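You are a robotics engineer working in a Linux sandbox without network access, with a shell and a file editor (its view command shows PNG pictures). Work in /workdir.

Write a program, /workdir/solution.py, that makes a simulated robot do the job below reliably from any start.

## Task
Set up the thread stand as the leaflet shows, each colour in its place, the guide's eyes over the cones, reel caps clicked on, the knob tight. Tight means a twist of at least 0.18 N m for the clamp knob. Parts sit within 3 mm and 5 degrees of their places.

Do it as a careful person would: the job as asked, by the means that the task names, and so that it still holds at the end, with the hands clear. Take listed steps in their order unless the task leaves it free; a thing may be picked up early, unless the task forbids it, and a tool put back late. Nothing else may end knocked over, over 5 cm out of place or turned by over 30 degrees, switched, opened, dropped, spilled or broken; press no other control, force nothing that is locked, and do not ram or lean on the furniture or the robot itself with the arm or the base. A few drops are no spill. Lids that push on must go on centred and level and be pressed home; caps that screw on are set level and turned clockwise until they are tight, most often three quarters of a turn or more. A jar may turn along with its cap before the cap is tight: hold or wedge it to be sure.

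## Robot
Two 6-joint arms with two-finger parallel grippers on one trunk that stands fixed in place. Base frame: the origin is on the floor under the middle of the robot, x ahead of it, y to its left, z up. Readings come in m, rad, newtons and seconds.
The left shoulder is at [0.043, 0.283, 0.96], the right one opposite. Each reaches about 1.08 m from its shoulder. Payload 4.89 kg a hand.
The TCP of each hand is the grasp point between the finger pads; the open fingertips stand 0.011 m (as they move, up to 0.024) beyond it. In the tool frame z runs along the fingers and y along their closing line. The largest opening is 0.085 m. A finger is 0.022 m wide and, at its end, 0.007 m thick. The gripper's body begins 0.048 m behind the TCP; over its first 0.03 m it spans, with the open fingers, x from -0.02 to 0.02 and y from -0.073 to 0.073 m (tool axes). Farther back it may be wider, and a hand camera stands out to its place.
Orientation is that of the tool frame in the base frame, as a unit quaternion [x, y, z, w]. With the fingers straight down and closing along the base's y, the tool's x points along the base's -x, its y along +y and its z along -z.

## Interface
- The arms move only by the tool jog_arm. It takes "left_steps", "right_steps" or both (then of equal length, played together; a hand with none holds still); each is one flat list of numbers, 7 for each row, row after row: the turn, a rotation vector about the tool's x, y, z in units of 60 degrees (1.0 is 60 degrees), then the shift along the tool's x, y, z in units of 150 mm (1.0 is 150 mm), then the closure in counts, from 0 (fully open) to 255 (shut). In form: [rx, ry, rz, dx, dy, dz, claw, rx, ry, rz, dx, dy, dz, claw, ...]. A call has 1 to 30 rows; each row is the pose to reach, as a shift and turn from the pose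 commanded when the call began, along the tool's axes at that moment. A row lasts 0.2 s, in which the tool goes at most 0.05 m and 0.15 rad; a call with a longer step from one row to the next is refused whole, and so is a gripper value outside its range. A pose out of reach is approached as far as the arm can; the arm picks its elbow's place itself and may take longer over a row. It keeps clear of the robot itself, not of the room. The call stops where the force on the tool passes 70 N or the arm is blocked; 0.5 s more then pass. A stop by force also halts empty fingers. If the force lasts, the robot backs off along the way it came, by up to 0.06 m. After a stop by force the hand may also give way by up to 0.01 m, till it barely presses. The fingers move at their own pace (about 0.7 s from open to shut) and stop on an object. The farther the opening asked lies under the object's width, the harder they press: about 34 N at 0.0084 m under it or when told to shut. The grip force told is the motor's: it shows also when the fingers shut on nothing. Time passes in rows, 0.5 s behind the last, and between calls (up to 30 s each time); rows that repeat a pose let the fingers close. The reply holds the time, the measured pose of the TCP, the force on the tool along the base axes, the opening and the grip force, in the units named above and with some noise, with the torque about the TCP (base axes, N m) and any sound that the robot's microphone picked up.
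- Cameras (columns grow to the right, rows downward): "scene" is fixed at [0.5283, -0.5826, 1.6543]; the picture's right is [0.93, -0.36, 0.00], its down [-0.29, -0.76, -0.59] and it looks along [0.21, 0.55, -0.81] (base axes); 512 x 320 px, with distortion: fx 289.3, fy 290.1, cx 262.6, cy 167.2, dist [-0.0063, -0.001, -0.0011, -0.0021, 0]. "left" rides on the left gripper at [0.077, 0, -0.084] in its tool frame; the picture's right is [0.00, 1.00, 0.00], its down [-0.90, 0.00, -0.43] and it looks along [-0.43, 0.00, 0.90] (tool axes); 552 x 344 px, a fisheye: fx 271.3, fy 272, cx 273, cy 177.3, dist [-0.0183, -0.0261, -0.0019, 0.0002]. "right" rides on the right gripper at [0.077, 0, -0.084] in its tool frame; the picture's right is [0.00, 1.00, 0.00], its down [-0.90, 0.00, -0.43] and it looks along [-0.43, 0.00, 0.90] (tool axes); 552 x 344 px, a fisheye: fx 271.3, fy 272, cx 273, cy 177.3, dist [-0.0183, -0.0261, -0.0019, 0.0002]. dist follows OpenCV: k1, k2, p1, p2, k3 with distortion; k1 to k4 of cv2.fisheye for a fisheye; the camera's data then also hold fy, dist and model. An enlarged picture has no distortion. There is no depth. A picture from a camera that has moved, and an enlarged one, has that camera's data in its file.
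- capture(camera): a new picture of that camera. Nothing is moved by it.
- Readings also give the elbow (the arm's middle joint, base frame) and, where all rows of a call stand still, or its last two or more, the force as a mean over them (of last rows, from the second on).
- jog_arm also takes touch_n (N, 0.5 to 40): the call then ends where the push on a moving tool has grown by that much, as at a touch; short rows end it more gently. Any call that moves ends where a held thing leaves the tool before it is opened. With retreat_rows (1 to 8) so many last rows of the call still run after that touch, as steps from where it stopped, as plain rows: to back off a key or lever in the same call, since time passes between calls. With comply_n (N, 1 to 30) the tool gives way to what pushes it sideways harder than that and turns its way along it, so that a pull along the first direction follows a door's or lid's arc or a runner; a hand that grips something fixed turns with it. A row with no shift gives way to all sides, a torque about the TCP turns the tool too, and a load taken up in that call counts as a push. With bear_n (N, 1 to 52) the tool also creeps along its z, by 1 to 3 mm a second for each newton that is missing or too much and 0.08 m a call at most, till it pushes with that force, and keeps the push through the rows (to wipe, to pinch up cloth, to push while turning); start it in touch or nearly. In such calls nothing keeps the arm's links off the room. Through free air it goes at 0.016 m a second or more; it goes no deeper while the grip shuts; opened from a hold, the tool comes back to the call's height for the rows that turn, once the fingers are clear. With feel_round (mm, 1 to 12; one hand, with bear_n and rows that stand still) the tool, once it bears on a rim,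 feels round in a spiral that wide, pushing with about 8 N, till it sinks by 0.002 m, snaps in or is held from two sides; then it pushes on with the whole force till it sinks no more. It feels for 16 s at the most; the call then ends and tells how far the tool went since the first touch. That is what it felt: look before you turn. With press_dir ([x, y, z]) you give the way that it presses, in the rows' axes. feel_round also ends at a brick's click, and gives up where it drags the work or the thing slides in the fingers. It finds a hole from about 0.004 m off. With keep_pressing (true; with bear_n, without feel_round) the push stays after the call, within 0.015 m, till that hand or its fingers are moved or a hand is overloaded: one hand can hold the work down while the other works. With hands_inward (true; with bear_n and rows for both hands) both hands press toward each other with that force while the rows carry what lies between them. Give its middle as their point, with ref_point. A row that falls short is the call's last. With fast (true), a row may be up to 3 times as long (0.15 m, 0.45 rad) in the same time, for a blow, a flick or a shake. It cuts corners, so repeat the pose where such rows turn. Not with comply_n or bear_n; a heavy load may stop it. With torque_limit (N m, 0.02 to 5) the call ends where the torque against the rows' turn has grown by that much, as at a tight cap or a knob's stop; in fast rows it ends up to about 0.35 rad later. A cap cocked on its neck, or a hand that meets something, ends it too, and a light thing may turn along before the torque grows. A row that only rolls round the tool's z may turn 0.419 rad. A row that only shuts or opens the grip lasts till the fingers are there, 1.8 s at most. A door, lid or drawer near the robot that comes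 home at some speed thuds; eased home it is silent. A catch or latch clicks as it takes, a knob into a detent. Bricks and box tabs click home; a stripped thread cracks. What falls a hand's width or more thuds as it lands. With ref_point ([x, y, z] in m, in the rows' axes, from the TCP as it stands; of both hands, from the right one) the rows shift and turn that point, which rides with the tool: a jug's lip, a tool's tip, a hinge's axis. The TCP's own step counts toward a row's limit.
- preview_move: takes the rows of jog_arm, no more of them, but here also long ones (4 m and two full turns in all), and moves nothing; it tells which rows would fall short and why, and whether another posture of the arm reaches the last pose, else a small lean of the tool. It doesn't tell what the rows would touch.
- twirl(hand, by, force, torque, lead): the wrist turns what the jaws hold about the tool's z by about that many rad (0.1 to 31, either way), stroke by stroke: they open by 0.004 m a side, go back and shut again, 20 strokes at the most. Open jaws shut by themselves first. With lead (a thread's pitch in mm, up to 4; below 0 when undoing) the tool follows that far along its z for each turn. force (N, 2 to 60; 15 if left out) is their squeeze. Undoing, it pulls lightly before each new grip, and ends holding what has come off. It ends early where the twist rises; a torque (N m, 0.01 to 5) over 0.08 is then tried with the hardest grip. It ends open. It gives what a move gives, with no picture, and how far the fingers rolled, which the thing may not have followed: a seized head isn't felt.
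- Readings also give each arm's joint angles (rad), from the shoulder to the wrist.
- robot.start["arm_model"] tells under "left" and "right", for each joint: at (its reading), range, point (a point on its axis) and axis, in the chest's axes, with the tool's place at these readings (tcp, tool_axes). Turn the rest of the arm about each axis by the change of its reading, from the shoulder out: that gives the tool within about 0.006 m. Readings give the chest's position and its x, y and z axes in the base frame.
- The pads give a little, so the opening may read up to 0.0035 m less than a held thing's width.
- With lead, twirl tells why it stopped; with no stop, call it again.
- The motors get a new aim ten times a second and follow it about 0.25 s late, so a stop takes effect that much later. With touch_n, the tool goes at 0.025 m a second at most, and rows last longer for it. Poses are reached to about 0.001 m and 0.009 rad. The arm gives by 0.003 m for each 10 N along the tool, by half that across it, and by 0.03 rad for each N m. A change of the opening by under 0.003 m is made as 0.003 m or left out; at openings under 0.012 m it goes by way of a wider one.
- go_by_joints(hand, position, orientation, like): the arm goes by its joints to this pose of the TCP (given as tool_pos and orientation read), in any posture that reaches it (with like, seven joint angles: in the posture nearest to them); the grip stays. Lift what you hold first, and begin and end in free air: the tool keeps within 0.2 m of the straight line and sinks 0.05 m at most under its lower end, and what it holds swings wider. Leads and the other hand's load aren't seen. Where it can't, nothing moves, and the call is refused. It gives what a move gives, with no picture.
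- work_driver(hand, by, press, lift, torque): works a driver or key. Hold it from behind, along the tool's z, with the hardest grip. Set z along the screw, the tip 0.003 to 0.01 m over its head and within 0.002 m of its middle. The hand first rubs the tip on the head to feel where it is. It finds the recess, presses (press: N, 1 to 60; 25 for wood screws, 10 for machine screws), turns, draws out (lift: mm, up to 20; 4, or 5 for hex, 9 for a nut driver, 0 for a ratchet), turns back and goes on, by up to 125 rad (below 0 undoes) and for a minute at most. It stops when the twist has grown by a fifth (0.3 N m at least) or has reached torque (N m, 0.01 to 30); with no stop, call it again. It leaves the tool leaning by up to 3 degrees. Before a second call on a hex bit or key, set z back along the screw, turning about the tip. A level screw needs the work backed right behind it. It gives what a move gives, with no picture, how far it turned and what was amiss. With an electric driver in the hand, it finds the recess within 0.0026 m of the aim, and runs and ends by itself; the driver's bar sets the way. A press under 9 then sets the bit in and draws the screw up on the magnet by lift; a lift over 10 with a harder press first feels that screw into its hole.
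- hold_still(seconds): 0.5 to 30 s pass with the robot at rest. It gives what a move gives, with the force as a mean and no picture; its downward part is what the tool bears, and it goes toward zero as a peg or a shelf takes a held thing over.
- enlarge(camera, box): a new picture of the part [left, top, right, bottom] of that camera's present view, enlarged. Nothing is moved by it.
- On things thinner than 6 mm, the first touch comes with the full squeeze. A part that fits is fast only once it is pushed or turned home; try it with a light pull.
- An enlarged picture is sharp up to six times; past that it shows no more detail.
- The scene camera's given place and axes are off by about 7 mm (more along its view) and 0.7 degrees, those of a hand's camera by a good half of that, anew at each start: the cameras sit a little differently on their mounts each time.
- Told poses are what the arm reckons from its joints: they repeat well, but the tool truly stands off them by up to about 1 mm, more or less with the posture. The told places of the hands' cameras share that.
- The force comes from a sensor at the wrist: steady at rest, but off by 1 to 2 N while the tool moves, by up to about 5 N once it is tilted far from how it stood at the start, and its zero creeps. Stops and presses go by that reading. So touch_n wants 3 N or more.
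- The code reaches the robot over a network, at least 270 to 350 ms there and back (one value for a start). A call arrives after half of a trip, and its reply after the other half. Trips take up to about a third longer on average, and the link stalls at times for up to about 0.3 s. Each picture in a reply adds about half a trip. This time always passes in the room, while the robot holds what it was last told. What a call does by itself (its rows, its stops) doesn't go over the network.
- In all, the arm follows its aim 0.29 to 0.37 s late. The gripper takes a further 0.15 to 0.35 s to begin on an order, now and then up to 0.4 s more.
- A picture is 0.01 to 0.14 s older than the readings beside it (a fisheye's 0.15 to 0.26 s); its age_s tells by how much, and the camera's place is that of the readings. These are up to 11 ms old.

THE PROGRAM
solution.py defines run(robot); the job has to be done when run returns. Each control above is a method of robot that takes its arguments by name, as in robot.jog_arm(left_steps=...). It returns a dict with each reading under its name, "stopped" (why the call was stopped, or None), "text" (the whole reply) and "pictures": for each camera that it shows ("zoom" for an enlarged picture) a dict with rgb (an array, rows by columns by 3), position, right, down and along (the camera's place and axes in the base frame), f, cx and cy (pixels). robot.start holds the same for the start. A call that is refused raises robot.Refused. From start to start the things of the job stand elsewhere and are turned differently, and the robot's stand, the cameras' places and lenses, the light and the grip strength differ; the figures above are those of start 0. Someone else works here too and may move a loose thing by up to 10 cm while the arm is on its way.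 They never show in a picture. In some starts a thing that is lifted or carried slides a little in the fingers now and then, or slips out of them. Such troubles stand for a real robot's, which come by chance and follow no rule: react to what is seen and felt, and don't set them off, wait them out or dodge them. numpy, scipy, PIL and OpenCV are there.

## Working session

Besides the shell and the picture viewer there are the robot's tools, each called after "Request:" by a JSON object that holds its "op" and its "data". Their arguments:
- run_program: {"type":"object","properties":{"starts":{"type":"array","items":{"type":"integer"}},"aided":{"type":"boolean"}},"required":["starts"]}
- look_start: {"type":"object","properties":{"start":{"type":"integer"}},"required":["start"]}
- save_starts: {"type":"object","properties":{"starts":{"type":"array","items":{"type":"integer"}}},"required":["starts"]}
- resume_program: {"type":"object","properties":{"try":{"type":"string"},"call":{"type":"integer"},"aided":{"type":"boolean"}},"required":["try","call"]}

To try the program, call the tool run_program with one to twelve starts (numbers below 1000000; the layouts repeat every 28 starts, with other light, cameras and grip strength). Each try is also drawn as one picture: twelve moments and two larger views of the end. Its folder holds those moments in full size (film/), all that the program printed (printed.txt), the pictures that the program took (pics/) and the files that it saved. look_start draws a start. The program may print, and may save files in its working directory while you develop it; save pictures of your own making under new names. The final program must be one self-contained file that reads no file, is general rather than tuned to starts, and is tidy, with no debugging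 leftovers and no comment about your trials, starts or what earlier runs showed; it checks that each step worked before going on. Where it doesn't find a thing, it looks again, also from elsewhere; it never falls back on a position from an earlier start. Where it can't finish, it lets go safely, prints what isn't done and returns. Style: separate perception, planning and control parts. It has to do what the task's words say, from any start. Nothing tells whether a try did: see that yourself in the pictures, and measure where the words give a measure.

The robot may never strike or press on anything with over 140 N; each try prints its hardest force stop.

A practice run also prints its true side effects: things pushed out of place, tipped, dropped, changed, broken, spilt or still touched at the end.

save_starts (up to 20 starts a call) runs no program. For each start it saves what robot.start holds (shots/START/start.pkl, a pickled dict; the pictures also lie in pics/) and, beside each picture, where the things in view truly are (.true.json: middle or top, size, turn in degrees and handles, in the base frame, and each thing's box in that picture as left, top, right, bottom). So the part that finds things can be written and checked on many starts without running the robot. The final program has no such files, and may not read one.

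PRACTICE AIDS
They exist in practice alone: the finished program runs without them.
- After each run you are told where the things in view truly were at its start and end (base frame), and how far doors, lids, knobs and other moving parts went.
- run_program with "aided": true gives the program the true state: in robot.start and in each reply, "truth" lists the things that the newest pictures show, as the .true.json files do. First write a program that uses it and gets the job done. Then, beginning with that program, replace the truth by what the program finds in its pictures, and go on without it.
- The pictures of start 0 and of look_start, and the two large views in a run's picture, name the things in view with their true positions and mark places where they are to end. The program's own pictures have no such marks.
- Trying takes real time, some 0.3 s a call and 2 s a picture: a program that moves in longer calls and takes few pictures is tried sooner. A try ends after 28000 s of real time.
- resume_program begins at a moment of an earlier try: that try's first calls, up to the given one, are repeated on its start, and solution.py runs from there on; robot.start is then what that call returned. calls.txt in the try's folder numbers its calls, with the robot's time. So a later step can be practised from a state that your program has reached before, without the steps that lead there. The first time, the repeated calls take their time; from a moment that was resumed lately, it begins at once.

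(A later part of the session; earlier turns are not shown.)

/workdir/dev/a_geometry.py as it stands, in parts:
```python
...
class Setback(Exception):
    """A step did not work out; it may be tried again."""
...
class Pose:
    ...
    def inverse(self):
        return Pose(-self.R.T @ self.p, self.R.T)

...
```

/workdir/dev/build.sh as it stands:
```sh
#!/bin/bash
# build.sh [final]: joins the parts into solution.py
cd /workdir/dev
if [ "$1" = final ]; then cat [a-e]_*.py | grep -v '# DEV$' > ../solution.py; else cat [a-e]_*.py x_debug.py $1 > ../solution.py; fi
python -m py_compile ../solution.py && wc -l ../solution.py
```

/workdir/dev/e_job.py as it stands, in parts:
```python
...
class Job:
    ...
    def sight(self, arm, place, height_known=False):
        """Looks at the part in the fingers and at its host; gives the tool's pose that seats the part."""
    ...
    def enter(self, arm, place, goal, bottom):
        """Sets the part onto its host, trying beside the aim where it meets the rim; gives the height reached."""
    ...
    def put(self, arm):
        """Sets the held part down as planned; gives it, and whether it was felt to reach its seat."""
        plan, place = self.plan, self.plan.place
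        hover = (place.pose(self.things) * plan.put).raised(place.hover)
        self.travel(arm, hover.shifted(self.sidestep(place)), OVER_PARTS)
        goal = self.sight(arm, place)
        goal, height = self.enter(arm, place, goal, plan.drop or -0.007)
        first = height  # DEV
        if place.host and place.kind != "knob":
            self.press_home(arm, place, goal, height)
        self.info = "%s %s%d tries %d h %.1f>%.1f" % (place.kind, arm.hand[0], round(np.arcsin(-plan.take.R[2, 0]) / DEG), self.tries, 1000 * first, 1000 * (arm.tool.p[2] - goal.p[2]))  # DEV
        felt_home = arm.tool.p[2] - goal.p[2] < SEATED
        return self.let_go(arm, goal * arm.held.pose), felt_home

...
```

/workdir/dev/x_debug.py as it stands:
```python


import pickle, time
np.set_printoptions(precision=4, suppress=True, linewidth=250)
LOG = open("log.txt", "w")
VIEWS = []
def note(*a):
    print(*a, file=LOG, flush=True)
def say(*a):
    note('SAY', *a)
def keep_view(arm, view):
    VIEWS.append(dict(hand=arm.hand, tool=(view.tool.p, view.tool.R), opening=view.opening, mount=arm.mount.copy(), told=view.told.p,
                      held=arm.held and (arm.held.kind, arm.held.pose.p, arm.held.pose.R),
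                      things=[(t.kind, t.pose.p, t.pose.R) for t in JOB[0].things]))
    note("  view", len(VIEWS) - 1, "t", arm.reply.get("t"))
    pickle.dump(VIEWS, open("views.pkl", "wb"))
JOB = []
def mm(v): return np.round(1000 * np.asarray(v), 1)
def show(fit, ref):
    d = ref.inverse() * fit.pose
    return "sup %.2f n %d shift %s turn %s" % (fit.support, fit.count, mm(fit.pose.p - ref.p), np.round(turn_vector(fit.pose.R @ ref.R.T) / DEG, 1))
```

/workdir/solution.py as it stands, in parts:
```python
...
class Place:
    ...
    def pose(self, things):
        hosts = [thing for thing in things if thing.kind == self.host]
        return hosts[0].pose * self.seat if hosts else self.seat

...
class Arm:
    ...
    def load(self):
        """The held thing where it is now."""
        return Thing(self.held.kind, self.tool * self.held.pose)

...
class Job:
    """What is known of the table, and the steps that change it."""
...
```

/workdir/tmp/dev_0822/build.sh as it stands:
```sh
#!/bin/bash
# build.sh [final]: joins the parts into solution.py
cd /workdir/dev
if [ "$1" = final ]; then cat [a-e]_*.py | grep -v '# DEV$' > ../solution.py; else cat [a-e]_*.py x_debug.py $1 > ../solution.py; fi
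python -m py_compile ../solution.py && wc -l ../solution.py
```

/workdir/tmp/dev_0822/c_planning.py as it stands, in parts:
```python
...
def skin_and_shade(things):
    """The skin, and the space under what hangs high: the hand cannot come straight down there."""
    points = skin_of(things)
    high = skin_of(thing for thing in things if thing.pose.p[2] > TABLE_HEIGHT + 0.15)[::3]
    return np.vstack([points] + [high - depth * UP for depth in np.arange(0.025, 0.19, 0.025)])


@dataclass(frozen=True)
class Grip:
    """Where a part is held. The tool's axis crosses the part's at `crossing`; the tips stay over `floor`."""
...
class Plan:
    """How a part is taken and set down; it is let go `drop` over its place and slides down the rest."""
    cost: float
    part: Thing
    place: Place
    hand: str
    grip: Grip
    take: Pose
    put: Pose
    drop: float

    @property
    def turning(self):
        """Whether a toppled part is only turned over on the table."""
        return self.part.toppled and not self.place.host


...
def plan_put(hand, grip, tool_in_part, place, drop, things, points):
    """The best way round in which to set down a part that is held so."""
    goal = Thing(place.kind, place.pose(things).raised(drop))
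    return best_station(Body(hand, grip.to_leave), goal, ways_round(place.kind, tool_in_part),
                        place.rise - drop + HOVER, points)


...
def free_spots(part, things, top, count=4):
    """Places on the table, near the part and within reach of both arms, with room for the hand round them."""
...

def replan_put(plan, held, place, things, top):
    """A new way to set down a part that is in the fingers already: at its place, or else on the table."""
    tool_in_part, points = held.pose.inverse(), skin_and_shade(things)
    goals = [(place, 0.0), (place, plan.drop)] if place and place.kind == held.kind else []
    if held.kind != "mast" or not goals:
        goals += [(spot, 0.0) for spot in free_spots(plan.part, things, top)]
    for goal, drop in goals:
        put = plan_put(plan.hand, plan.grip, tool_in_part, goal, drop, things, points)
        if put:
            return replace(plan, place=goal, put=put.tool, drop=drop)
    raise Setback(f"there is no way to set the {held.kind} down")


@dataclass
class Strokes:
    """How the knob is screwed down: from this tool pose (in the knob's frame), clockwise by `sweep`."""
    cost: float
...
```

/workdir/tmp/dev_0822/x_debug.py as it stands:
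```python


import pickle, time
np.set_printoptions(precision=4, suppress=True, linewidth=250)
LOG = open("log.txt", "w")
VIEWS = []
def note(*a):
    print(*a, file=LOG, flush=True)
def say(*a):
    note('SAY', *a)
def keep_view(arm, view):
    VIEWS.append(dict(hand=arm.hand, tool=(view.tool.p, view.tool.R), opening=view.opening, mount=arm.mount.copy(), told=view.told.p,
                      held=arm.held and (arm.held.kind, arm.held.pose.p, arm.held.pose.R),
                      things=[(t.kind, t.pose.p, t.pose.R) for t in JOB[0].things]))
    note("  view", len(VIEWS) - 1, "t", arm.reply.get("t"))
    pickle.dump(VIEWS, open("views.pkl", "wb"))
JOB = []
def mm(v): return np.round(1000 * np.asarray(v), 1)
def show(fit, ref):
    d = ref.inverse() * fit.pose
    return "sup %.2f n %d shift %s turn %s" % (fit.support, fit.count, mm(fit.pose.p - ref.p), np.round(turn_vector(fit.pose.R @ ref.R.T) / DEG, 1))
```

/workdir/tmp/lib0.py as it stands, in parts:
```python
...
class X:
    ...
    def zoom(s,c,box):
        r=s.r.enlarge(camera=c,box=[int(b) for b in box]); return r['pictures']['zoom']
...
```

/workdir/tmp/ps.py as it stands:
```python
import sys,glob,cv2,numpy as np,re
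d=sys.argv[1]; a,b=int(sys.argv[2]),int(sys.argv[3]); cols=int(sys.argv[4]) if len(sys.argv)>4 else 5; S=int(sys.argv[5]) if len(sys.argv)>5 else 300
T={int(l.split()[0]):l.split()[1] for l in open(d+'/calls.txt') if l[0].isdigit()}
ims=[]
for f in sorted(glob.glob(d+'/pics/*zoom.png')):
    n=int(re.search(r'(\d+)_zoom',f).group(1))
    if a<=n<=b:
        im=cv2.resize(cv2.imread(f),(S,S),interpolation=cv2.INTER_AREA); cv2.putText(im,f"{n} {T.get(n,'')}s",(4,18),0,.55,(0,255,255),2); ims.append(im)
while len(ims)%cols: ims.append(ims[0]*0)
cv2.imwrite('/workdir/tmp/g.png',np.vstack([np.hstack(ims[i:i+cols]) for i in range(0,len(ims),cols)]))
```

View /workdir/tmp/g.png

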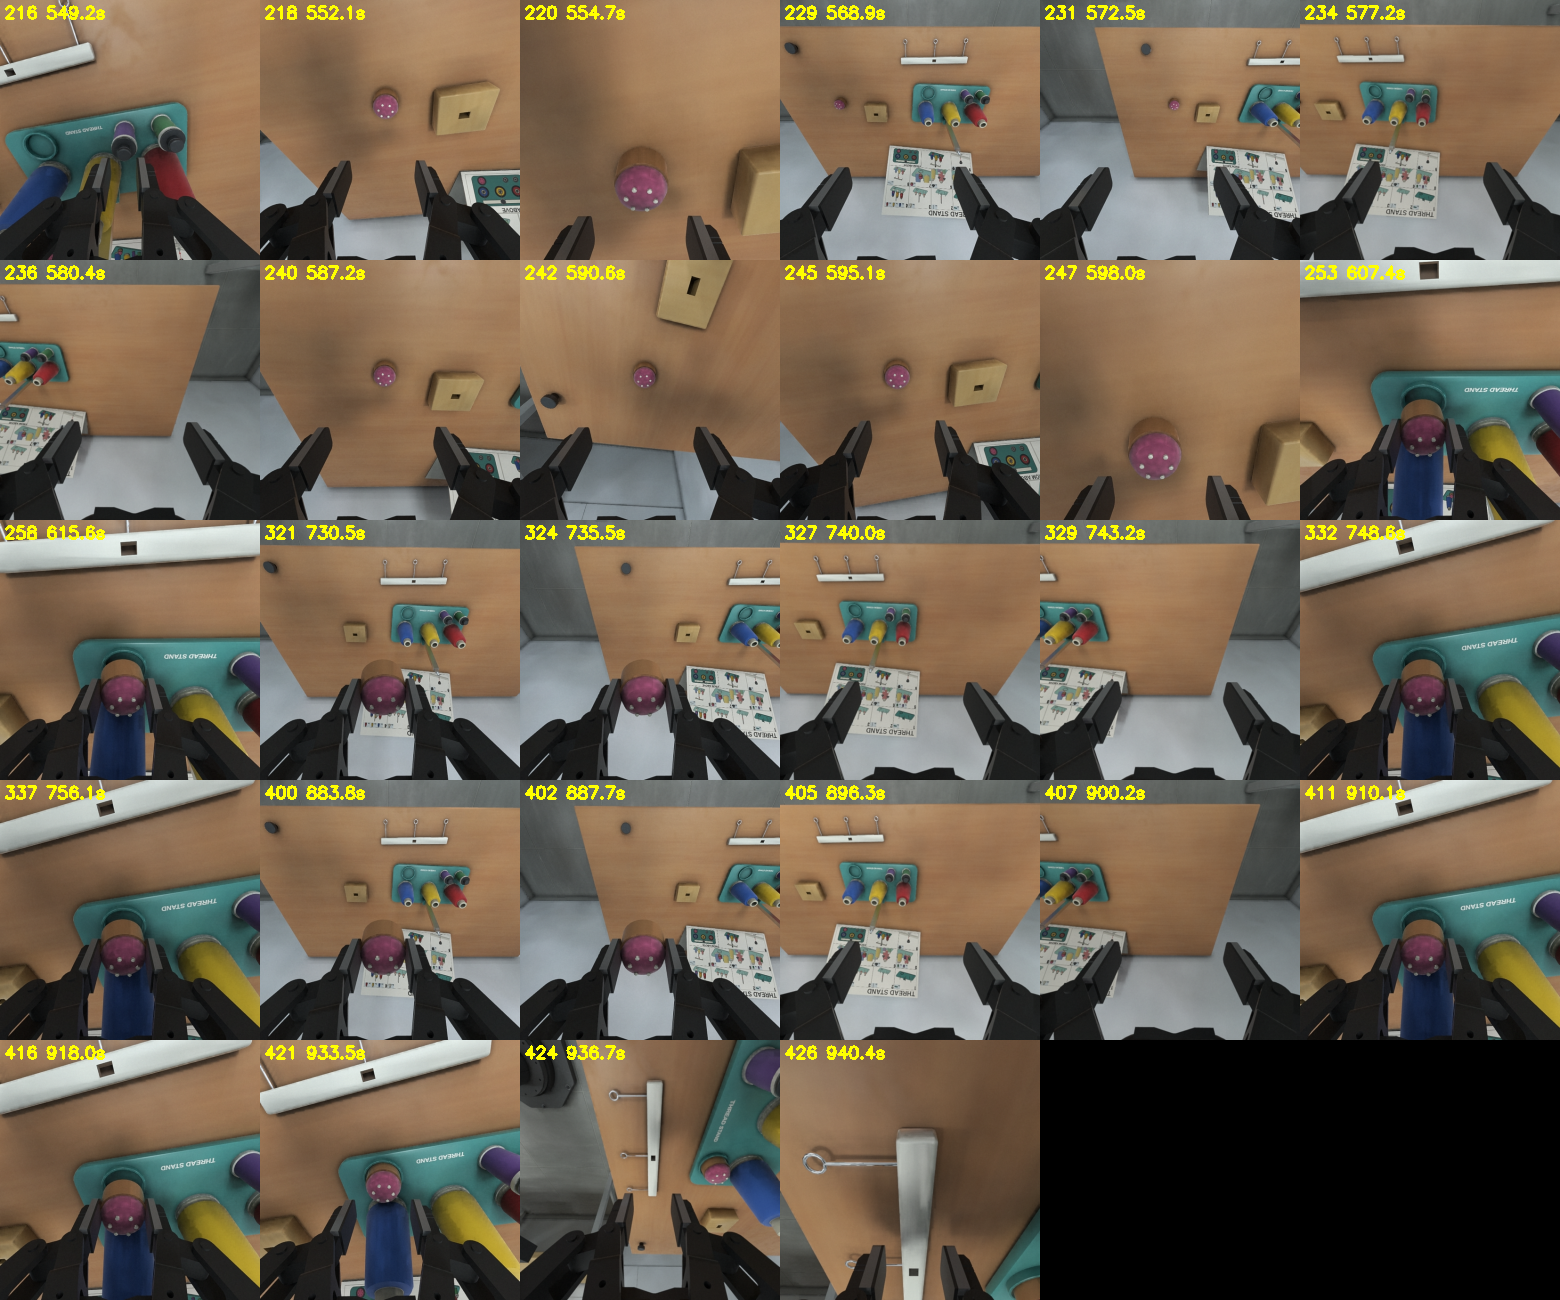

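```bash
cd /workdir; python tmp/ps.py runs/030_start201 426 488 5 300; cp tmp/g.png tmp/g1.png; python tmp/ps.py runs/030_start212 20 75 5 300; cp tmp/g.png tmp/g2.png
```

```text
(no output)
```

View /workdir/tmp/g1.png

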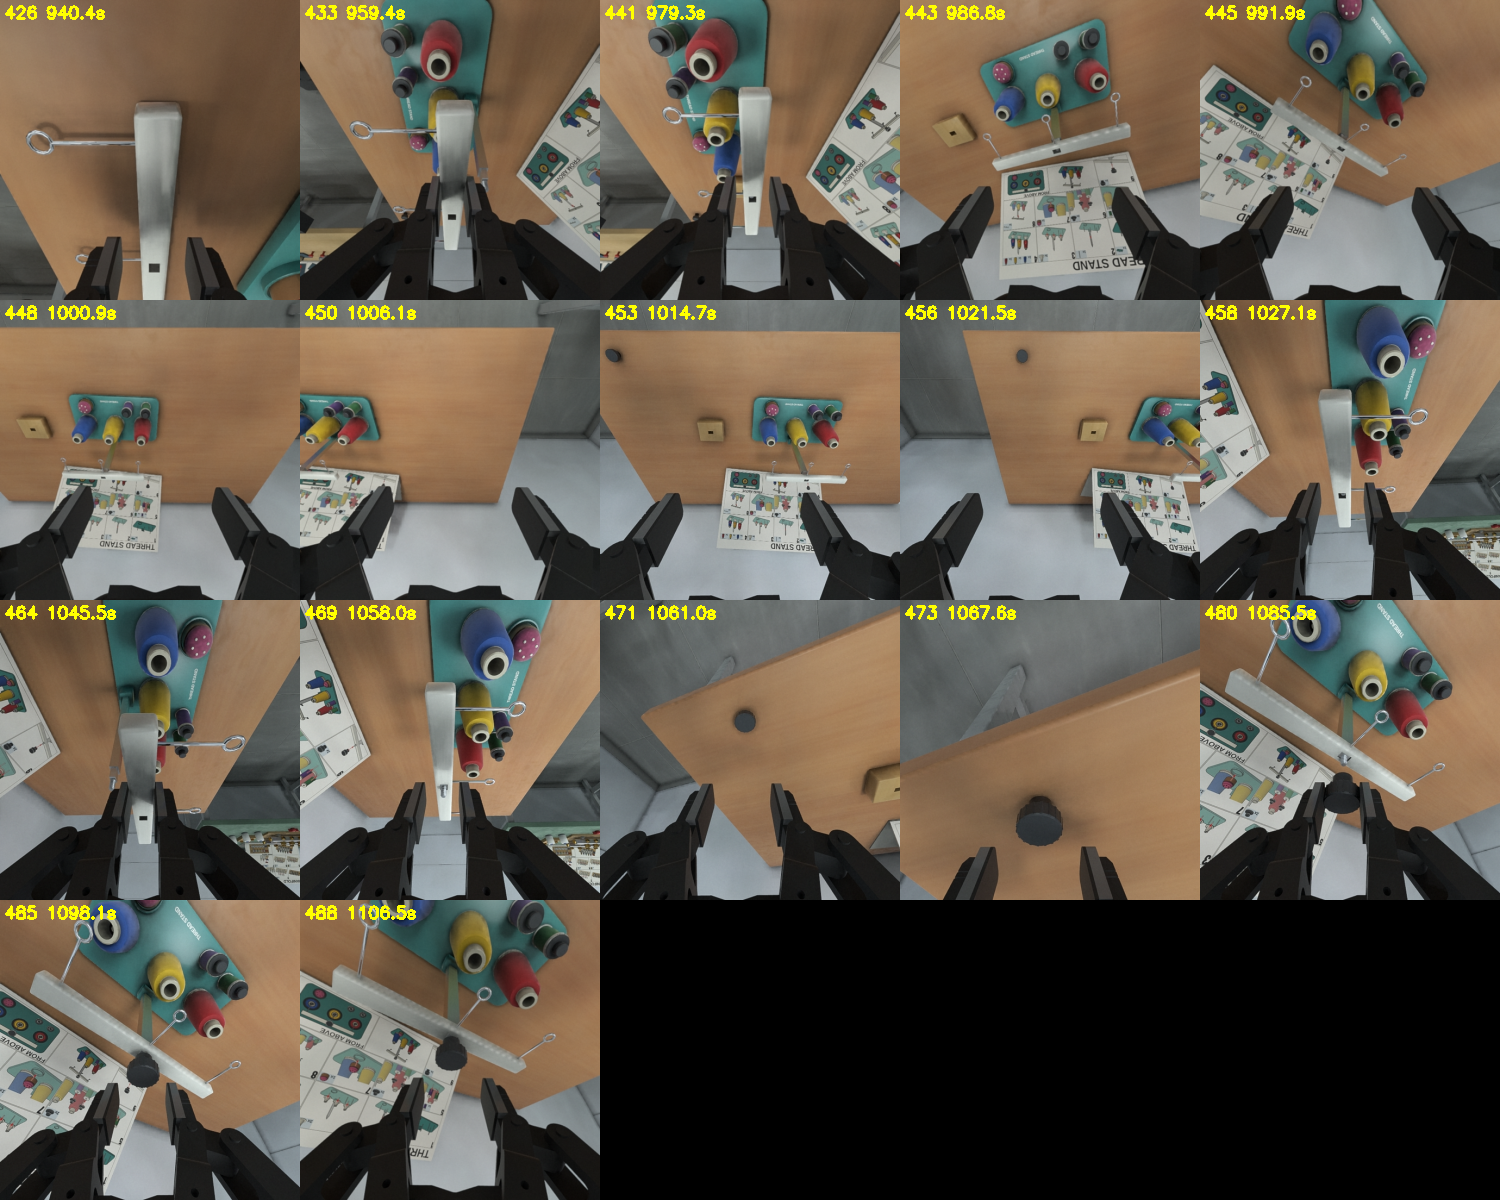

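View /workdir/tmp/g2.png

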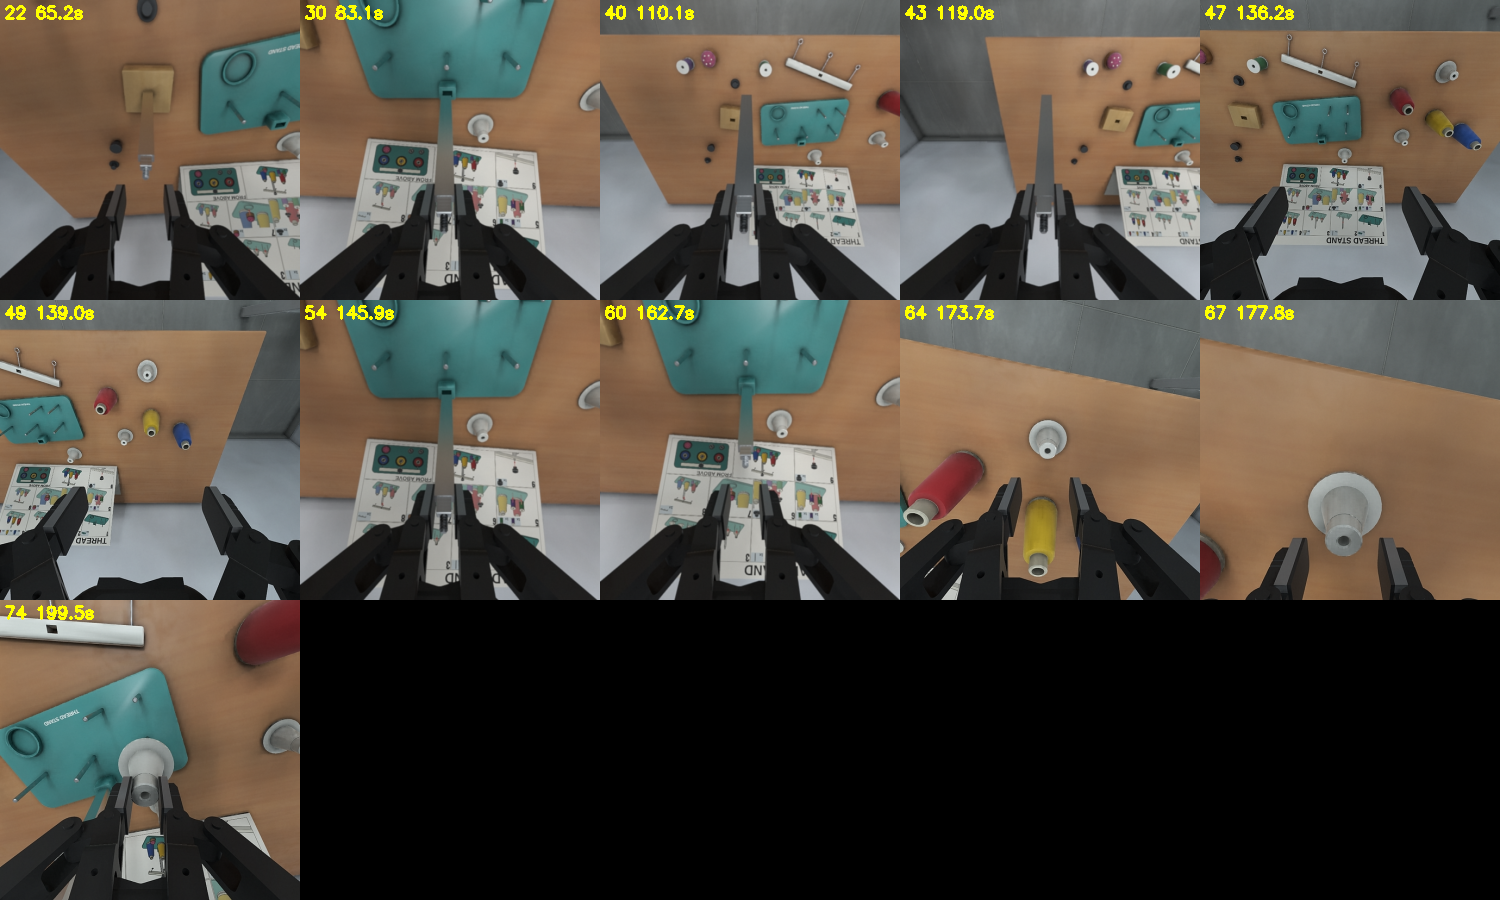

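```bash
cd /workdir; cat > dev/x_exp12.py <<'E'


_lower = Job.lower
def lower(self, arm, goal, top, bottom, marks, force=5.0):
    height = _lower(self, arm, goal, top, bottom, marks, force)
    if arm.held and arm.held.kind == "cushion" and len(SEEN) < 8:
        T = arm.robot.capture(camera=arm.hand).get("truth") or []
        if isinstance(T, dict): T = T.get("things", T)
        SEEN.append(1)
        say("TRUTH", mm(height), "believed", arm.load.pose.p, "seat", self.plan.place.pose(self.things).p, [(t["name"], t["centre"], t.get("tilt")) for t in T if t["name"] in ("pin cushion", "thread stand base")])
    return height
SEEN = []
Job.lower = lower
Job.tighten = Job.straighten = lambda self, place: None
E
dev/build.sh x_exp12.py
```

```text
2361 ../solution.py
```

Request:
{"op": "run_program", "data": {"starts": [201,217,214], "aided": true}}

```text
start 201: the program ran to its end; ended at 571 s after 243 calls; force stops 0; side effects: none; picture: runs/031_start201/film.png
truly, at the start (base frame, m): thread stand base middle [0.804, 0.018, 0.782], turned -92.0 degrees; cone holder middle [0.621, 0.332, 0.765], turned 111.0 degrees; cone holder middle [0.758, 0.473, 0.765], turned -175.0 degrees; cone holder middle [0.953, 0.368, 0.765], turned -78.0 degrees; red overlock cone middle [0.806, 0.234, 0.796], turned 59.0 degrees; yellow overlock cone middle [0.715, 0.231, 0.796], turned -80.0 degrees; blue overlock cone middle [0.954, 0.165, 0.796], turned -45.0 degrees; green cotton reel middle [0.971, -0.397, 0.767], turned 173.0 degrees; purple cotton reel middle [0.745, -0.46, 0.767], turned 72.0 degrees; pin cushion middle [0.799, -0.38, 0.758], turned 14.0 degrees; guide mast middle [0.831, -0.263, 0.849], turned -92.0 degrees; thread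 guide middle [0.625, -0.055, 0.747], turned -89.0 degrees; reel cap middle [0.888, -0.184, 0.748], turned 82.0 degrees; reel cap middle [0.748, -0.234, 0.748], turned -47.0 degrees; clamp knob middle [0.615, -0.483, 0.752], turned -45.0 degrees; mast block middle [0.831, -0.263, 0.756], turned -92.0 degrees
truly, at the end (base frame, m): thread stand base middle [0.803, 0.018, 0.782], turned -92.0 degrees; cone holder middle [0.811, 0.018, 0.779], turned -36.0 degrees; cone holder middle [0.814, 0.107, 0.779], turned 153.0 degrees; cone holder middle [0.808, -0.072, 0.779], turned -109.0 degrees; red overlock cone middle [0.814, 0.108, 0.814], turned 47.0 degrees; yellow overlock cone middle [0.81, 0.018, 0.814], turned -81.0 degrees; blue overlock cone middle [0.807, -0.072, 0.814], turned -57.0 degrees; green cotton reel middle [0.755, 0.119, 0.781], turned 151.0 degrees; purple cotton reel middle [0.753, 0.065, 0.781], turned 80.0 degrees; pin cushion middle [0.75, -0.065, 0.772], turned 22.0 degrees; guide mast middle [0.861, 0.016, 0.857], turned -92.0 degrees; thread guide middle [0.838, 0.017, 0.941], turned -92.0 degrees; reel cap middle [0.752, 0.065, 0.817], turned 55.0 degrees; reel cap middle [0.754, 0.12, 0.817], turned -59.0 degrees; clamp knob middle [0.861, 0.016, 0.966], turned 13.0 degrees
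The thread stand is set up.

start 217: the program ran to its end; ended at 634 s after 254 calls; force stops 0; side effects: none; picture: runs/031_start217/film.png
truly, at the start (base frame, m): thread stand base middle [0.795, 0.059, 0.782], turned -90.0 degrees; cone holder middle [0.965, 0.137, 0.765], turned 67.0 degrees; cone holder middle [0.689, 0.403, 0.765], turned -171.0 degrees; cone holder middle [0.686, 0.274, 0.765], turned -34.0 degrees; red overlock cone middle [1.057, 0.305, 0.796], turned 70.0 degrees; yellow overlock cone middle [0.959, 0.405, 0.796], turned 90.0 degrees; blue overlock cone middle [0.894, 0.264, 0.796], turned -113.0 degrees; green cotton reel middle [0.973, -0.277, 0.767], turned -176.0 degrees; purple cotton reel middle [0.726, -0.138, 0.767], turned 15.0 degrees; pin cushion middle [0.717, -0.262, 0.758], turned -118.0 degrees; guide mast middle [0.812, -0.181, 0.849], turned -97.0 degrees; thread guide middle [0.641, 0.042, 0.747], turned -84.0 degrees; reel cap middle [0.82, -0.287, 0.748], turned 116.0 degrees; reel cap middle [0.716, -0.357, 0.748], turned 91.0 degrees; clamp knob middle [0.763, -0.496, 0.752], turned 87.0 degrees; mast block middle [0.812, -0.181, 0.756], turned -97.0 degrees
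truly, at the end (base frame, m): thread stand base middle [0.795, 0.06, 0.782], turned -90.0 degrees; cone holder middle [0.804, -0.031, 0.779], turned 67.0 degrees; cone holder middle [0.802, 0.15, 0.779], turned 169.0 degrees; cone holder middle [0.804, 0.06, 0.779], turned 177.0 degrees; red overlock cone middle [0.803, 0.15, 0.814], turned 69.0 degrees; yellow overlock cone middle [0.803, 0.06, 0.814], turned 80.0 degrees; blue overlock cone middle [0.804, -0.03, 0.814], turned -133.0 degrees; green cotton reel middle [0.743, 0.159, 0.781], turned -156.0 degrees; purple cotton reel middle [0.743, 0.104, 0.781], turned 45.0 degrees; pin cushion middle [0.745, -0.026, 0.772], turned -88.0 degrees; guide mast middle [0.853, 0.061, 0.857], turned -90.0 degrees; thread guide middle [0.83, 0.06, 0.941], turned -90.0 degrees; reel cap middle [0.743, 0.159, 0.817], turned 145.0 degrees; reel cap middle [0.743, 0.104, 0.817], turned 92.0 degrees; clamp knob middle [0.853, 0.061, 0.966], turned 144.0 degrees
green reel: the right arm was stopped: stopped in row 8 (right hand): the held thing left the tool; the commanded pose is now the measured one
The thread stand is set up.

start 214: the program ran to its end; ended at 553 s after 226 calls; force stops 0; side effects: none; picture: runs/031_start214/film.png
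truly, at the start (base frame, m): thread stand base middle [0.816, -0.074, 0.782], turned -90.0 degrees; cone holder middle [0.645, 0.308, 0.765], turned -27.0 degrees; cone holder middle [0.863, 0.245, 0.765], turned 45.0 degrees; cone holder middle [0.91, 0.141, 0.765], turned 72.0 degrees; red overlock cone middle [0.658, 0.092, 0.796], turned 88.0 degrees; yellow overlock cone middle [0.958, 0.339, 0.796], turned -156.0 degrees; blue overlock cone middle [0.984, 0.043, 0.796], turned 71.0 degrees; green cotton reel middle [0.694, -0.581, 0.767], turned 68.0 degrees; purple cotton reel middle [0.849, -0.397, 0.767], turned -18.0 degrees; pin cushion middle [0.953, -0.264, 0.758], turned -88.0 degrees; guide mast middle [0.84, -0.278, 0.849], turned -101.0 degrees; thread guide middle [0.621, -0.095, 0.747], turned -76.0 degrees; reel cap middle [0.74, -0.316, 0.748], turned 62.0 degrees; reel cap middle [0.756, -0.385, 0.748], turned 9.0 degrees; clamp knob middle [0.763, -0.508, 0.752], turned -7.0 degrees; mast block middle [0.84, -0.278, 0.756], turned -101.0 degrees
truly, at the end (base frame, m): thread stand base middle [0.816, -0.074, 0.782], turned -90.0 degrees; cone holder middle [0.823, 0.016, 0.779], turned -47.0 degrees; cone holder middle [0.823, -0.074, 0.779], turned 175.0 degrees; cone holder middle [0.824, -0.165, 0.779], turned 52.0 degrees; red overlock cone middle [0.823, 0.016, 0.814], turned 88.0 degrees; yellow overlock cone middle [0.823, -0.075, 0.814], turned -175.0 degrees; blue overlock cone middle [0.824, -0.164, 0.814], turned 62.0 degrees; green cotton reel middle [0.764, 0.025, 0.781], turned 68.0 degrees; purple cotton reel middle [0.764, -0.03, 0.781], turned -8.0 degrees; pin cushion middle [0.765, -0.16, 0.772], turned -88.0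 degrees; guide mast middle [0.873, -0.074, 0.857], turned -90.0 degrees; thread guide middle [0.85, -0.074, 0.941], turned -90.0 degrees; reel cap middle [0.764, -0.03, 0.817], turned 52.0 degrees; reel cap middle [0.763, 0.025, 0.817], turned 8.0 degrees; clamp knob middle [0.873, -0.074, 0.966], turned -7.0 degrees
The thread stand is set up.
```

```bash
cd /workdir; cat > tmp/pc.py <<'E'
import sys,glob,re
d=sys.argv[1]
E=[l.split() for l in open(d+'/calls.txt') if l.strip().endswith('enlarge')]
P=sorted(int(re.search(r'(\d+)_zoom',f).group(1)) for f in glob.glob(d+'/pics/*zoom.png'))
print(len(E),len(P)); print(' '.join(f"{p}:{e[0]}({e[1]})" for p,e in zip(P,E)))
E
python tmp/pc.py runs/030_start201; sed -n 218,250p runs/030_start201/calls.txt | tr '\n' ';'; grep -h TRUTH runs/031_*/log.txt
```

```text
92 92
2:2(3.4) 5:4(7.3) 9:7(14.4) 11:9(18.3) 14:11(32.1) 19:14(42.5) 22:16(50.6) 30:22(64.3) 36:27(76.3) 40:30(93.1) 43:32(95.8) 51:38(107.3) 57:43(119.3) 60:45(127.4) 62:47(130.1) 71:54(145.9) 78:60(159.8) 82:63(170.7) 84:65(173.6) 93:72(189.9) 100:78(203.6) 102:80(208.9) 109:86(220.2) 115:91(232.0) 118:93(236.1) 125:99(248.4) 130:104(260.7) 133:106(266.1) 140:112(280.2) 145:117(292.1) 149:120(305.1) 151:122(307.8) 158:128(322.4) 164:133(334.6) 166:135(342.8) 168:137(345.5) 175:143(359.6) 181:148(371.5) 183:150(379.4) 185:152(382.6) 192:158(394.8) 198:164(407.1) 200:166(414.6) 203:168(417.7) 209:174(430.2) 216:180(446.8) 218:182(453.3) 220:184(456.0) 229:192(471.9) 231:194(475.8) 234:197(484.9) 236:199(488.8) 240:202(498.4) 242:204(503.1) 245:206(528.4) 247:208(531.1) 253:214(543.9) 258:219(552.4) 321:279(650.8) 324:281(654.8) 327:284(662.9) 329:286(666.9) 332:289(677.0) 337:294(685.1) 400:354(785.3) 402:356(789.3) 405:359(797.5) 407:361(801.4) 411:364(811.5) 416:369(819.0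) 421:374(827.6) 424:377(840.7) 426:379(843.8) 433:385(854.5) 441:393(867.7) 443:395(873.2) 445:397(877.3) 448:400(883.8) 450:402(887.7) 453:405(896.3) 456:407(900.2) 458:409(906.8) 464:415(916.2) 469:420(927.0) 471:422(933.8) 473:424(936.7) 480:430(952.3) 485:435(961.3) 488:438(973.5) 635:579(1305.6) 637:581(1309.0) 647:591(1324.5)
218 552.1 s jog_arm;219 552.4 s enlarge;220 554.7 s jog_arm;221 557.0 s jog_arm;222 558.4 s jog_arm;223 559.8 s jog_arm;224 561.8 s jog_arm;225 563.1 s jog_arm;226 564.6 s jog_arm;227 566.0 s jog_arm;228 567.4 s jog_arm;229 568.9 s jog_arm;230 571.2 s jog_arm;231 572.5 s jog_arm;232 573.9 s jog_arm;233 575.8 s jog_arm;234 577.2 s jog_arm;235 578.6 s jog_arm;236 580.4 s jog_arm;237 581.8 s jog_arm;238 583.3 s jog_arm;239 585.8 s jog_arm;240 587.2 s jog_arm;241 588.6 s jog_arm;242 590.6 s jog_arm;243 592.0 s jog_arm;244 593.4 s jog_arm;245 595.1 s jog_arm;246 596.5 s jog_arm;247 598.0 s jog_arm;248 600.4 s jog_arm;249 601.8 s jog_arm;250 603.2 s jog_arm;SAY TRUTH 1.1 believed [ 0.7504 -0.0651  0.7543] seat [ 0.75   -0.0651  0.7532] [('thread stand base', [0.803, 0.018, 0.782], 0), ('pin cushion', [0.75, -0.065, 0.772], 0)]
SAY TRUTH 0.8 believed [ 0.7653 -0.1603  0.7543] seat [ 0.7652 -0.16    0.7534] [('thread stand base', [0.816, -0.074, 0.782], 0), ('pin cushion', [0.765, -0.16, 0.773], 0)]
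SAY TRUTH 1.1 believed [ 0.746  -0.0259  0.7539] seat [ 0.746  -0.0258  0.7528] [('thread stand base', [0.795, 0.06, 0.782], 0), ('pin cushion', [0.745, -0.026, 0.773], 0)]
```

```bash
cd /workdir; cat > solution.py <<'E'
def run(robot):
    s = robot.start
    print({k: v for k, v in s.items() if k.startswith("right_") and "joint" not in k}, s["stopped"])
    for cam in ("right", "scene"):
        T = robot.capture(camera=cam).get("truth") or []
        if isinstance(T, dict): T = T.get("things", T)
        print([t for t in T if t["name"] in ("pin cushion", "thread stand base", "blue overlock cone")])
    robot.enlarge(camera="right", box=[143, 0, 403, 260])
E
```

```text
(no output)
```

Request:
{"op": "resume_program", "data": {"try": "030_start201", "call": 221, "aided": true}}

```text
start 201: the program ran to its end; ended at 559 s after 3 calls; force stops 0; side effects: stand cushion is still touched; picture: runs/032_start201/film.png
truly, at the start (base frame, m): thread stand base middle [0.804, 0.018, 0.782], turned -92.0 degrees; cone holder middle [0.621, 0.332, 0.765], turned 111.0 degrees; cone holder middle [0.758, 0.473, 0.765], turned -175.0 degrees; cone holder middle [0.953, 0.368, 0.765], turned -78.0 degrees; red overlock cone middle [0.806, 0.234, 0.796], turned 59.0 degrees; yellow overlock cone middle [0.715, 0.231, 0.796], turned -80.0 degrees; blue overlock cone middle [0.954, 0.165, 0.796], turned -45.0 degrees; green cotton reel middle [0.971, -0.397, 0.767], turned 173.0 degrees; purple cotton reel middle [0.745, -0.46, 0.767], turned 72.0 degrees; pin cushion middle [0.799, -0.38, 0.758], turned 14.0 degrees; guide mast middle [0.831, -0.263, 0.849], turned -92.0 degrees; thread guide middle [0.625, -0.055, 0.747], turned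 -89.0 degrees; reel cap middle [0.888, -0.184, 0.748], turned 82.0 degrees; reel cap middle [0.748, -0.234, 0.748], turned -47.0 degrees; clamp knob middle [0.615, -0.483, 0.752], turned -45.0 degrees; mast block middle [0.831, -0.263, 0.756], turned -92.0 degrees
truly, at the end (base frame, m): thread stand base middle [0.804, 0.018, 0.782], turned -92.0 degrees; cone holder middle [0.812, 0.018, 0.779], turned -31.0 degrees; cone holder middle [0.815, 0.108, 0.779], turned 153.0 degrees; cone holder middle [0.808, -0.072, 0.779], turned -110.0 degrees; red overlock cone middle [0.815, 0.109, 0.814], turned 47.0 degrees; yellow overlock cone middle [0.812, 0.017, 0.814], turned -82.0 degrees; blue overlock cone middle [0.808, -0.072, 0.814], turned -57.0 degrees; green cotton reel middle [0.756, 0.12, 0.781], turned 152.0 degrees; purple cotton reel middle [0.754, 0.066, 0.781], turned 80.0 degrees; pin cushion middle [0.751, -0.064, 0.776], turned 18.0 degrees; guide mast middle [0.862, 0.016, 0.857], turned -92.0 degrees; thread guide middle [0.625, -0.055, 0.747], turned -89.0 degrees; reel cap middle [0.753, 0.065, 0.817], turned 50.0 degrees; reel cap middle [0.755, 0.12, 0.817], turned -57.0 degrees; clamp knob middle [0.615, -0.483, 0.752], turned -45.0 degrees; mast block middle [0.831, -0.263, 0.756], turned -92.0 degrees
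{'right_tool_pos': [0.7492, -0.0641, 0.795], 'right_orientation': [0.022, 0.998, 0.005, 0.05], 'right_contact_force': [-1.4, 3.1, -1.3], 'right_moment': [0.06, -0.08, 0.0], 'right_opening': 0.0405, 'right_finger_force': 36.0, 'right_elbow': [0.3592, -0.3172, 1.2442]} stopped in row 7 (right hand): the force on the tool changed by as much as was asked; the commanded pose now lies on the row's line, as far along as the tool got
[{'name': 'thread stand base', 'centre': [0.804, 0.018, 0.782], 'size': [0.28, 0.156, 0.084], 'yaw': -92.0, 'tilt': 0, 'foot_top_z': [0.74, 0.824]}, {'name': 'blue overlock cone', 'centre': [0.808, -0.072, 0.814], 'size': [0.058, 0.058, 0.112], 'yaw': -57.0, 'tilt': 0, 'foot_top_z': [0.758, 0.87]}, {'name': 'pin cushion', 'centre': [0.751, -0.064, 0.776], 'size': [0.04, 0.04, 0.037], 'yaw': 18.0, 'tilt': 6, 'foot_top_z': [0.755, 0.798]}]
[{'name': 'thread stand base', 'centre': [0.804, 0.018, 0.782], 'size': [0.28, 0.156, 0.084], 'yaw': -92.0, 'tilt': 0, 'foot_top_z': [0.74, 0.824]}, {'name': 'blue overlock cone', 'centre': [0.808, -0.072, 0.814], 'size': [0.058, 0.058, 0.112], 'yaw': -57.0, 'tilt': 0, 'foot_top_z': [0.758, 0.87]}, {'name': 'pin cushion', 'centre': [0.751, -0.064, 0.776], 'size': [0.04, 0.04, 0.037], 'yaw': 18.0, 'tilt': 6, 'foot_top_z': [0.755, 0.798]}]
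```

```bash
cd /workdir; cp tmp/final_v2.py solution.py; cat > tmp/ps.py <<'E'
import sys,glob,cv2,numpy as np,re
d=sys.argv[1]; a,b=float(sys.argv[2]),float(sys.argv[3]); cols=int(sys.argv[4]) if len(sys.argv)>4 else 5; S=int(sys.argv[5]) if len(sys.argv)>5 else 300
E=[l.split() for l in open(d+'/calls.txt') if l.strip().endswith('enlarge')]
ims=[]
for f,e in zip(sorted(glob.glob(d+'/pics/*zoom.png'),key=lambda f:int(re.search(r'(\d+)_zoom',f).group(1))),E):
    if a<=float(e[1])<=b:
        im=cv2.resize(cv2.imread(f),(S,S),interpolation=cv2.INTER_AREA); cv2.putText(im,f"c{e[0]} {e[1]}s",(4,18),0,.55,(0,255,255),2); ims.append(im)
while len(ims)%cols: ims.append(ims[0]*0)
cv2.imwrite('/workdir/tmp/g.png',np.vstack([np.hstack(ims[i:i+cols]) for i in range(0,len(ims),cols)]))
print(len(ims))
E
python tmp/ps.py runs/030_start217 240 530 8 200; cp tmp/g.png tmp/g1.png; python tmp/ps.py runs/030_start214 70 220 6 250
```

```text
32
18
```

View /workdir/tmp/g1.png

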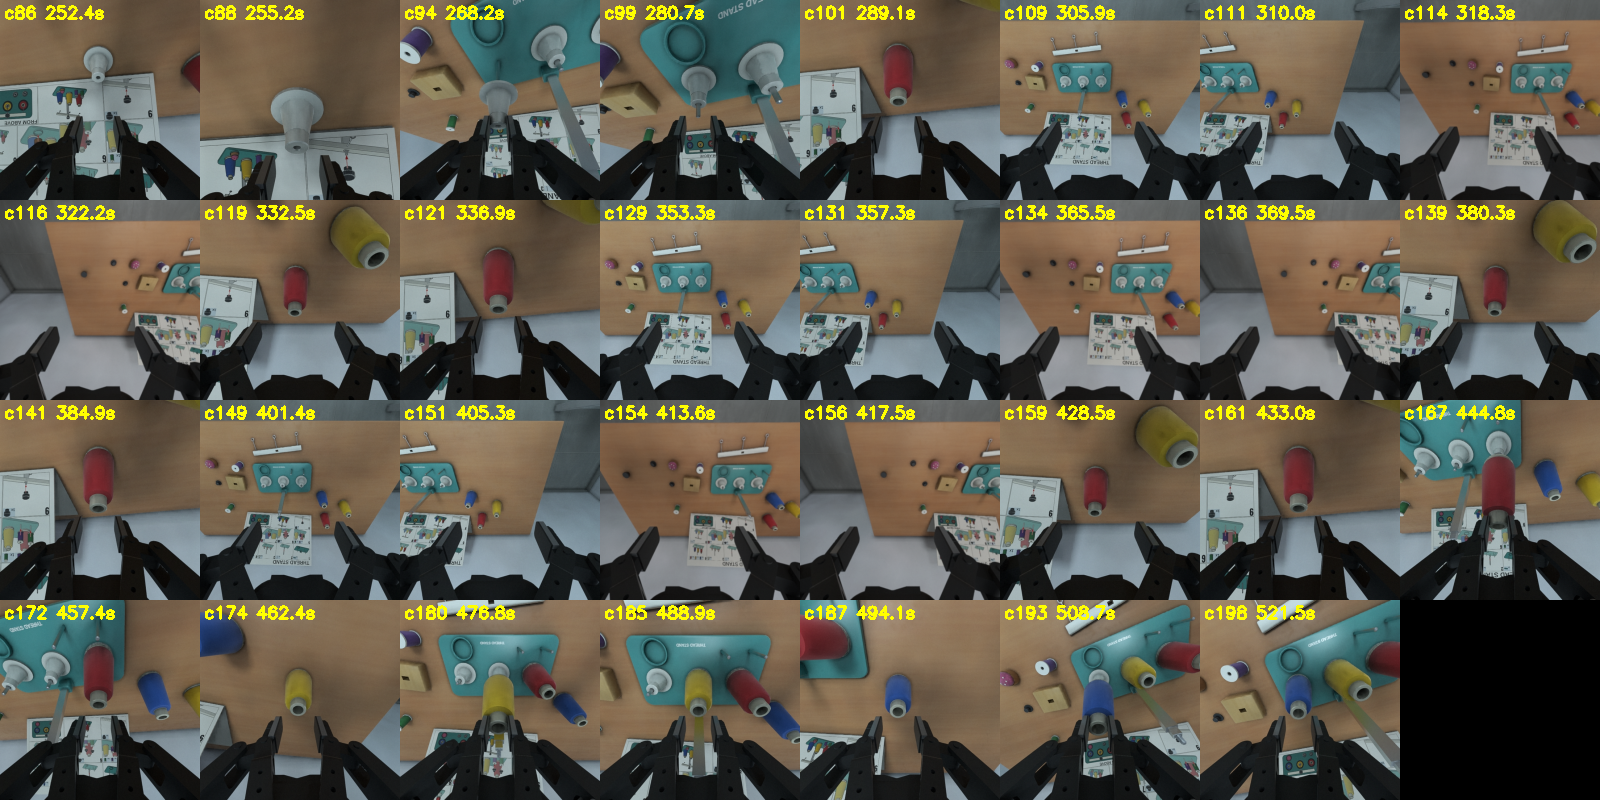

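View /workdir/tmp/g.png

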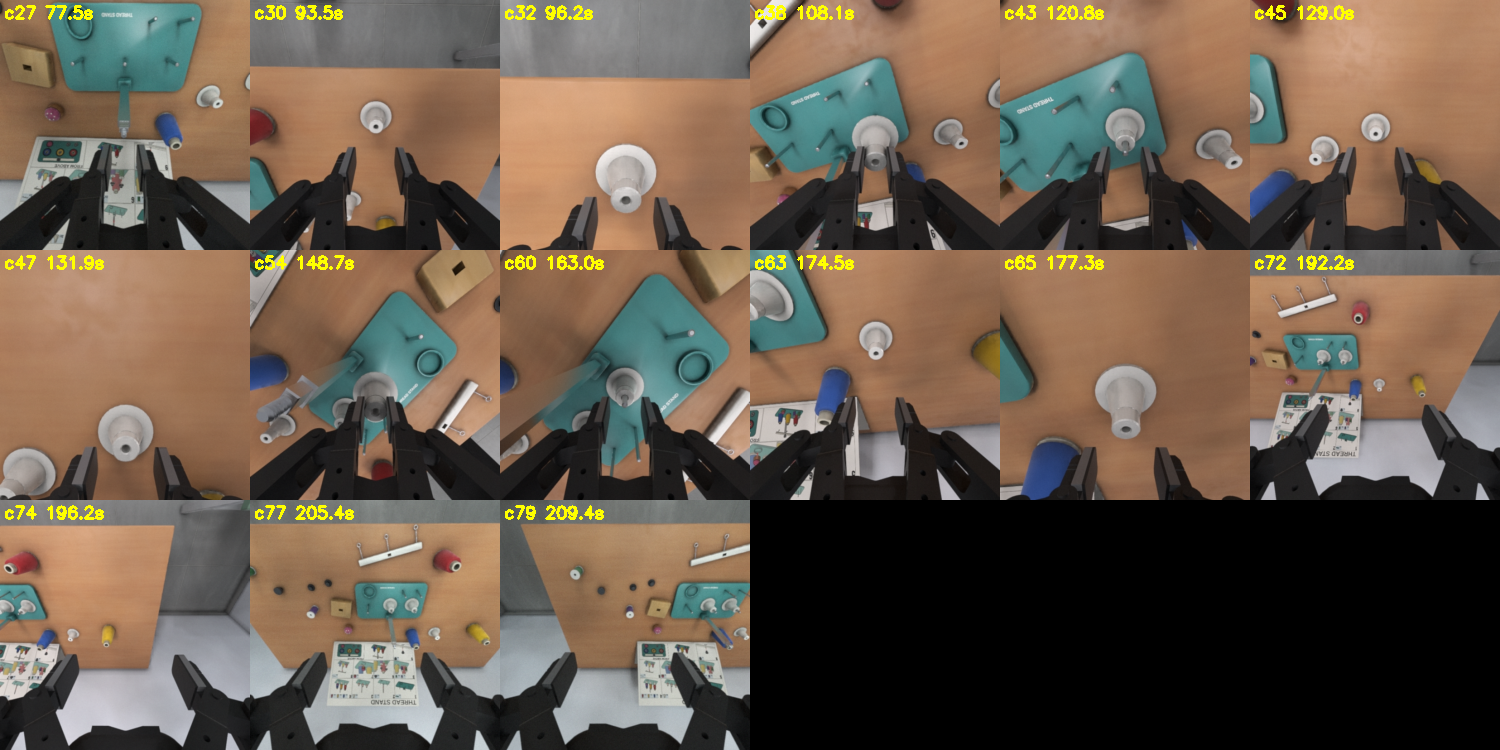

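```bash
cd /workdir; python - <<'E'
p='dev/c_planning.py'; s=open(p).read()
s=s.replace('''    put: Pose
    drop: float

''','''    put: Pose
    drop: float
    offered: bool = False  # the part has been tried at its place in this grip

''')
old=s[s.index('def replan_put('):s.index('@dataclass\nclass Strokes')]
new='''def replan_put(plan, held, place, things, top):
    """A new way to set down a part that is in the fingers already: at its place, or on the table.

    A part that would not go on may sit askew in the fingers, so it is rather set down and taken anew.
    """
    tool_in_part, points = held.pose.inverse(), skin_and_shade(things)
    onward = [(place, 0.0), (place, plan.drop)] if place and place.kind == held.kind else []
    aside = [] if onward and held.kind == "mast" else [(spot, 0.0) for spot in free_spots(plan.part, things, top)]
    for goal, drop in aside + onward if plan.offered else onward + aside:
        put = plan_put(plan.hand, plan.grip, tool_in_part, goal, drop, things, points)
        if put:
            return replace(plan, place=goal, put=put.tool, drop=drop)
    raise Setback(f"there is no way to set the {held.kind} down")


'''
s=s.replace(old,new); open(p,'w').write(s)
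p='dev/e_job.py'; s=open(p).read()
s=s.replace('''        goal = self.sight(arm, place)
        goal, height = self.enter(''','''        goal, plan.offered = self.sight(arm, place), True
        goal, height = self.enter(''')
open(p,'w').write(s)
E
grep -l plan_step tmp/t*.py; grep -l -E "rng|random" tmp/t*.py; cat tmp/truth.py
```

```text
tmp/t21.py
tmp/t41.py
tmp/t55.py
tmp/t59.py
tmp/t6.py
tmp/t21.py
tmp/t32.py
tmp/t41.py
import json,numpy as np
def truth(s):
    T={}
    for c in ['scene','left','right']:
        for t in json.load(open(f'/workdir/shots/{s}/pics/000_{c}.true.json'))['things']:
            T[(t['name'],tuple(t['centre']))]=t
    return list(T.values())
```

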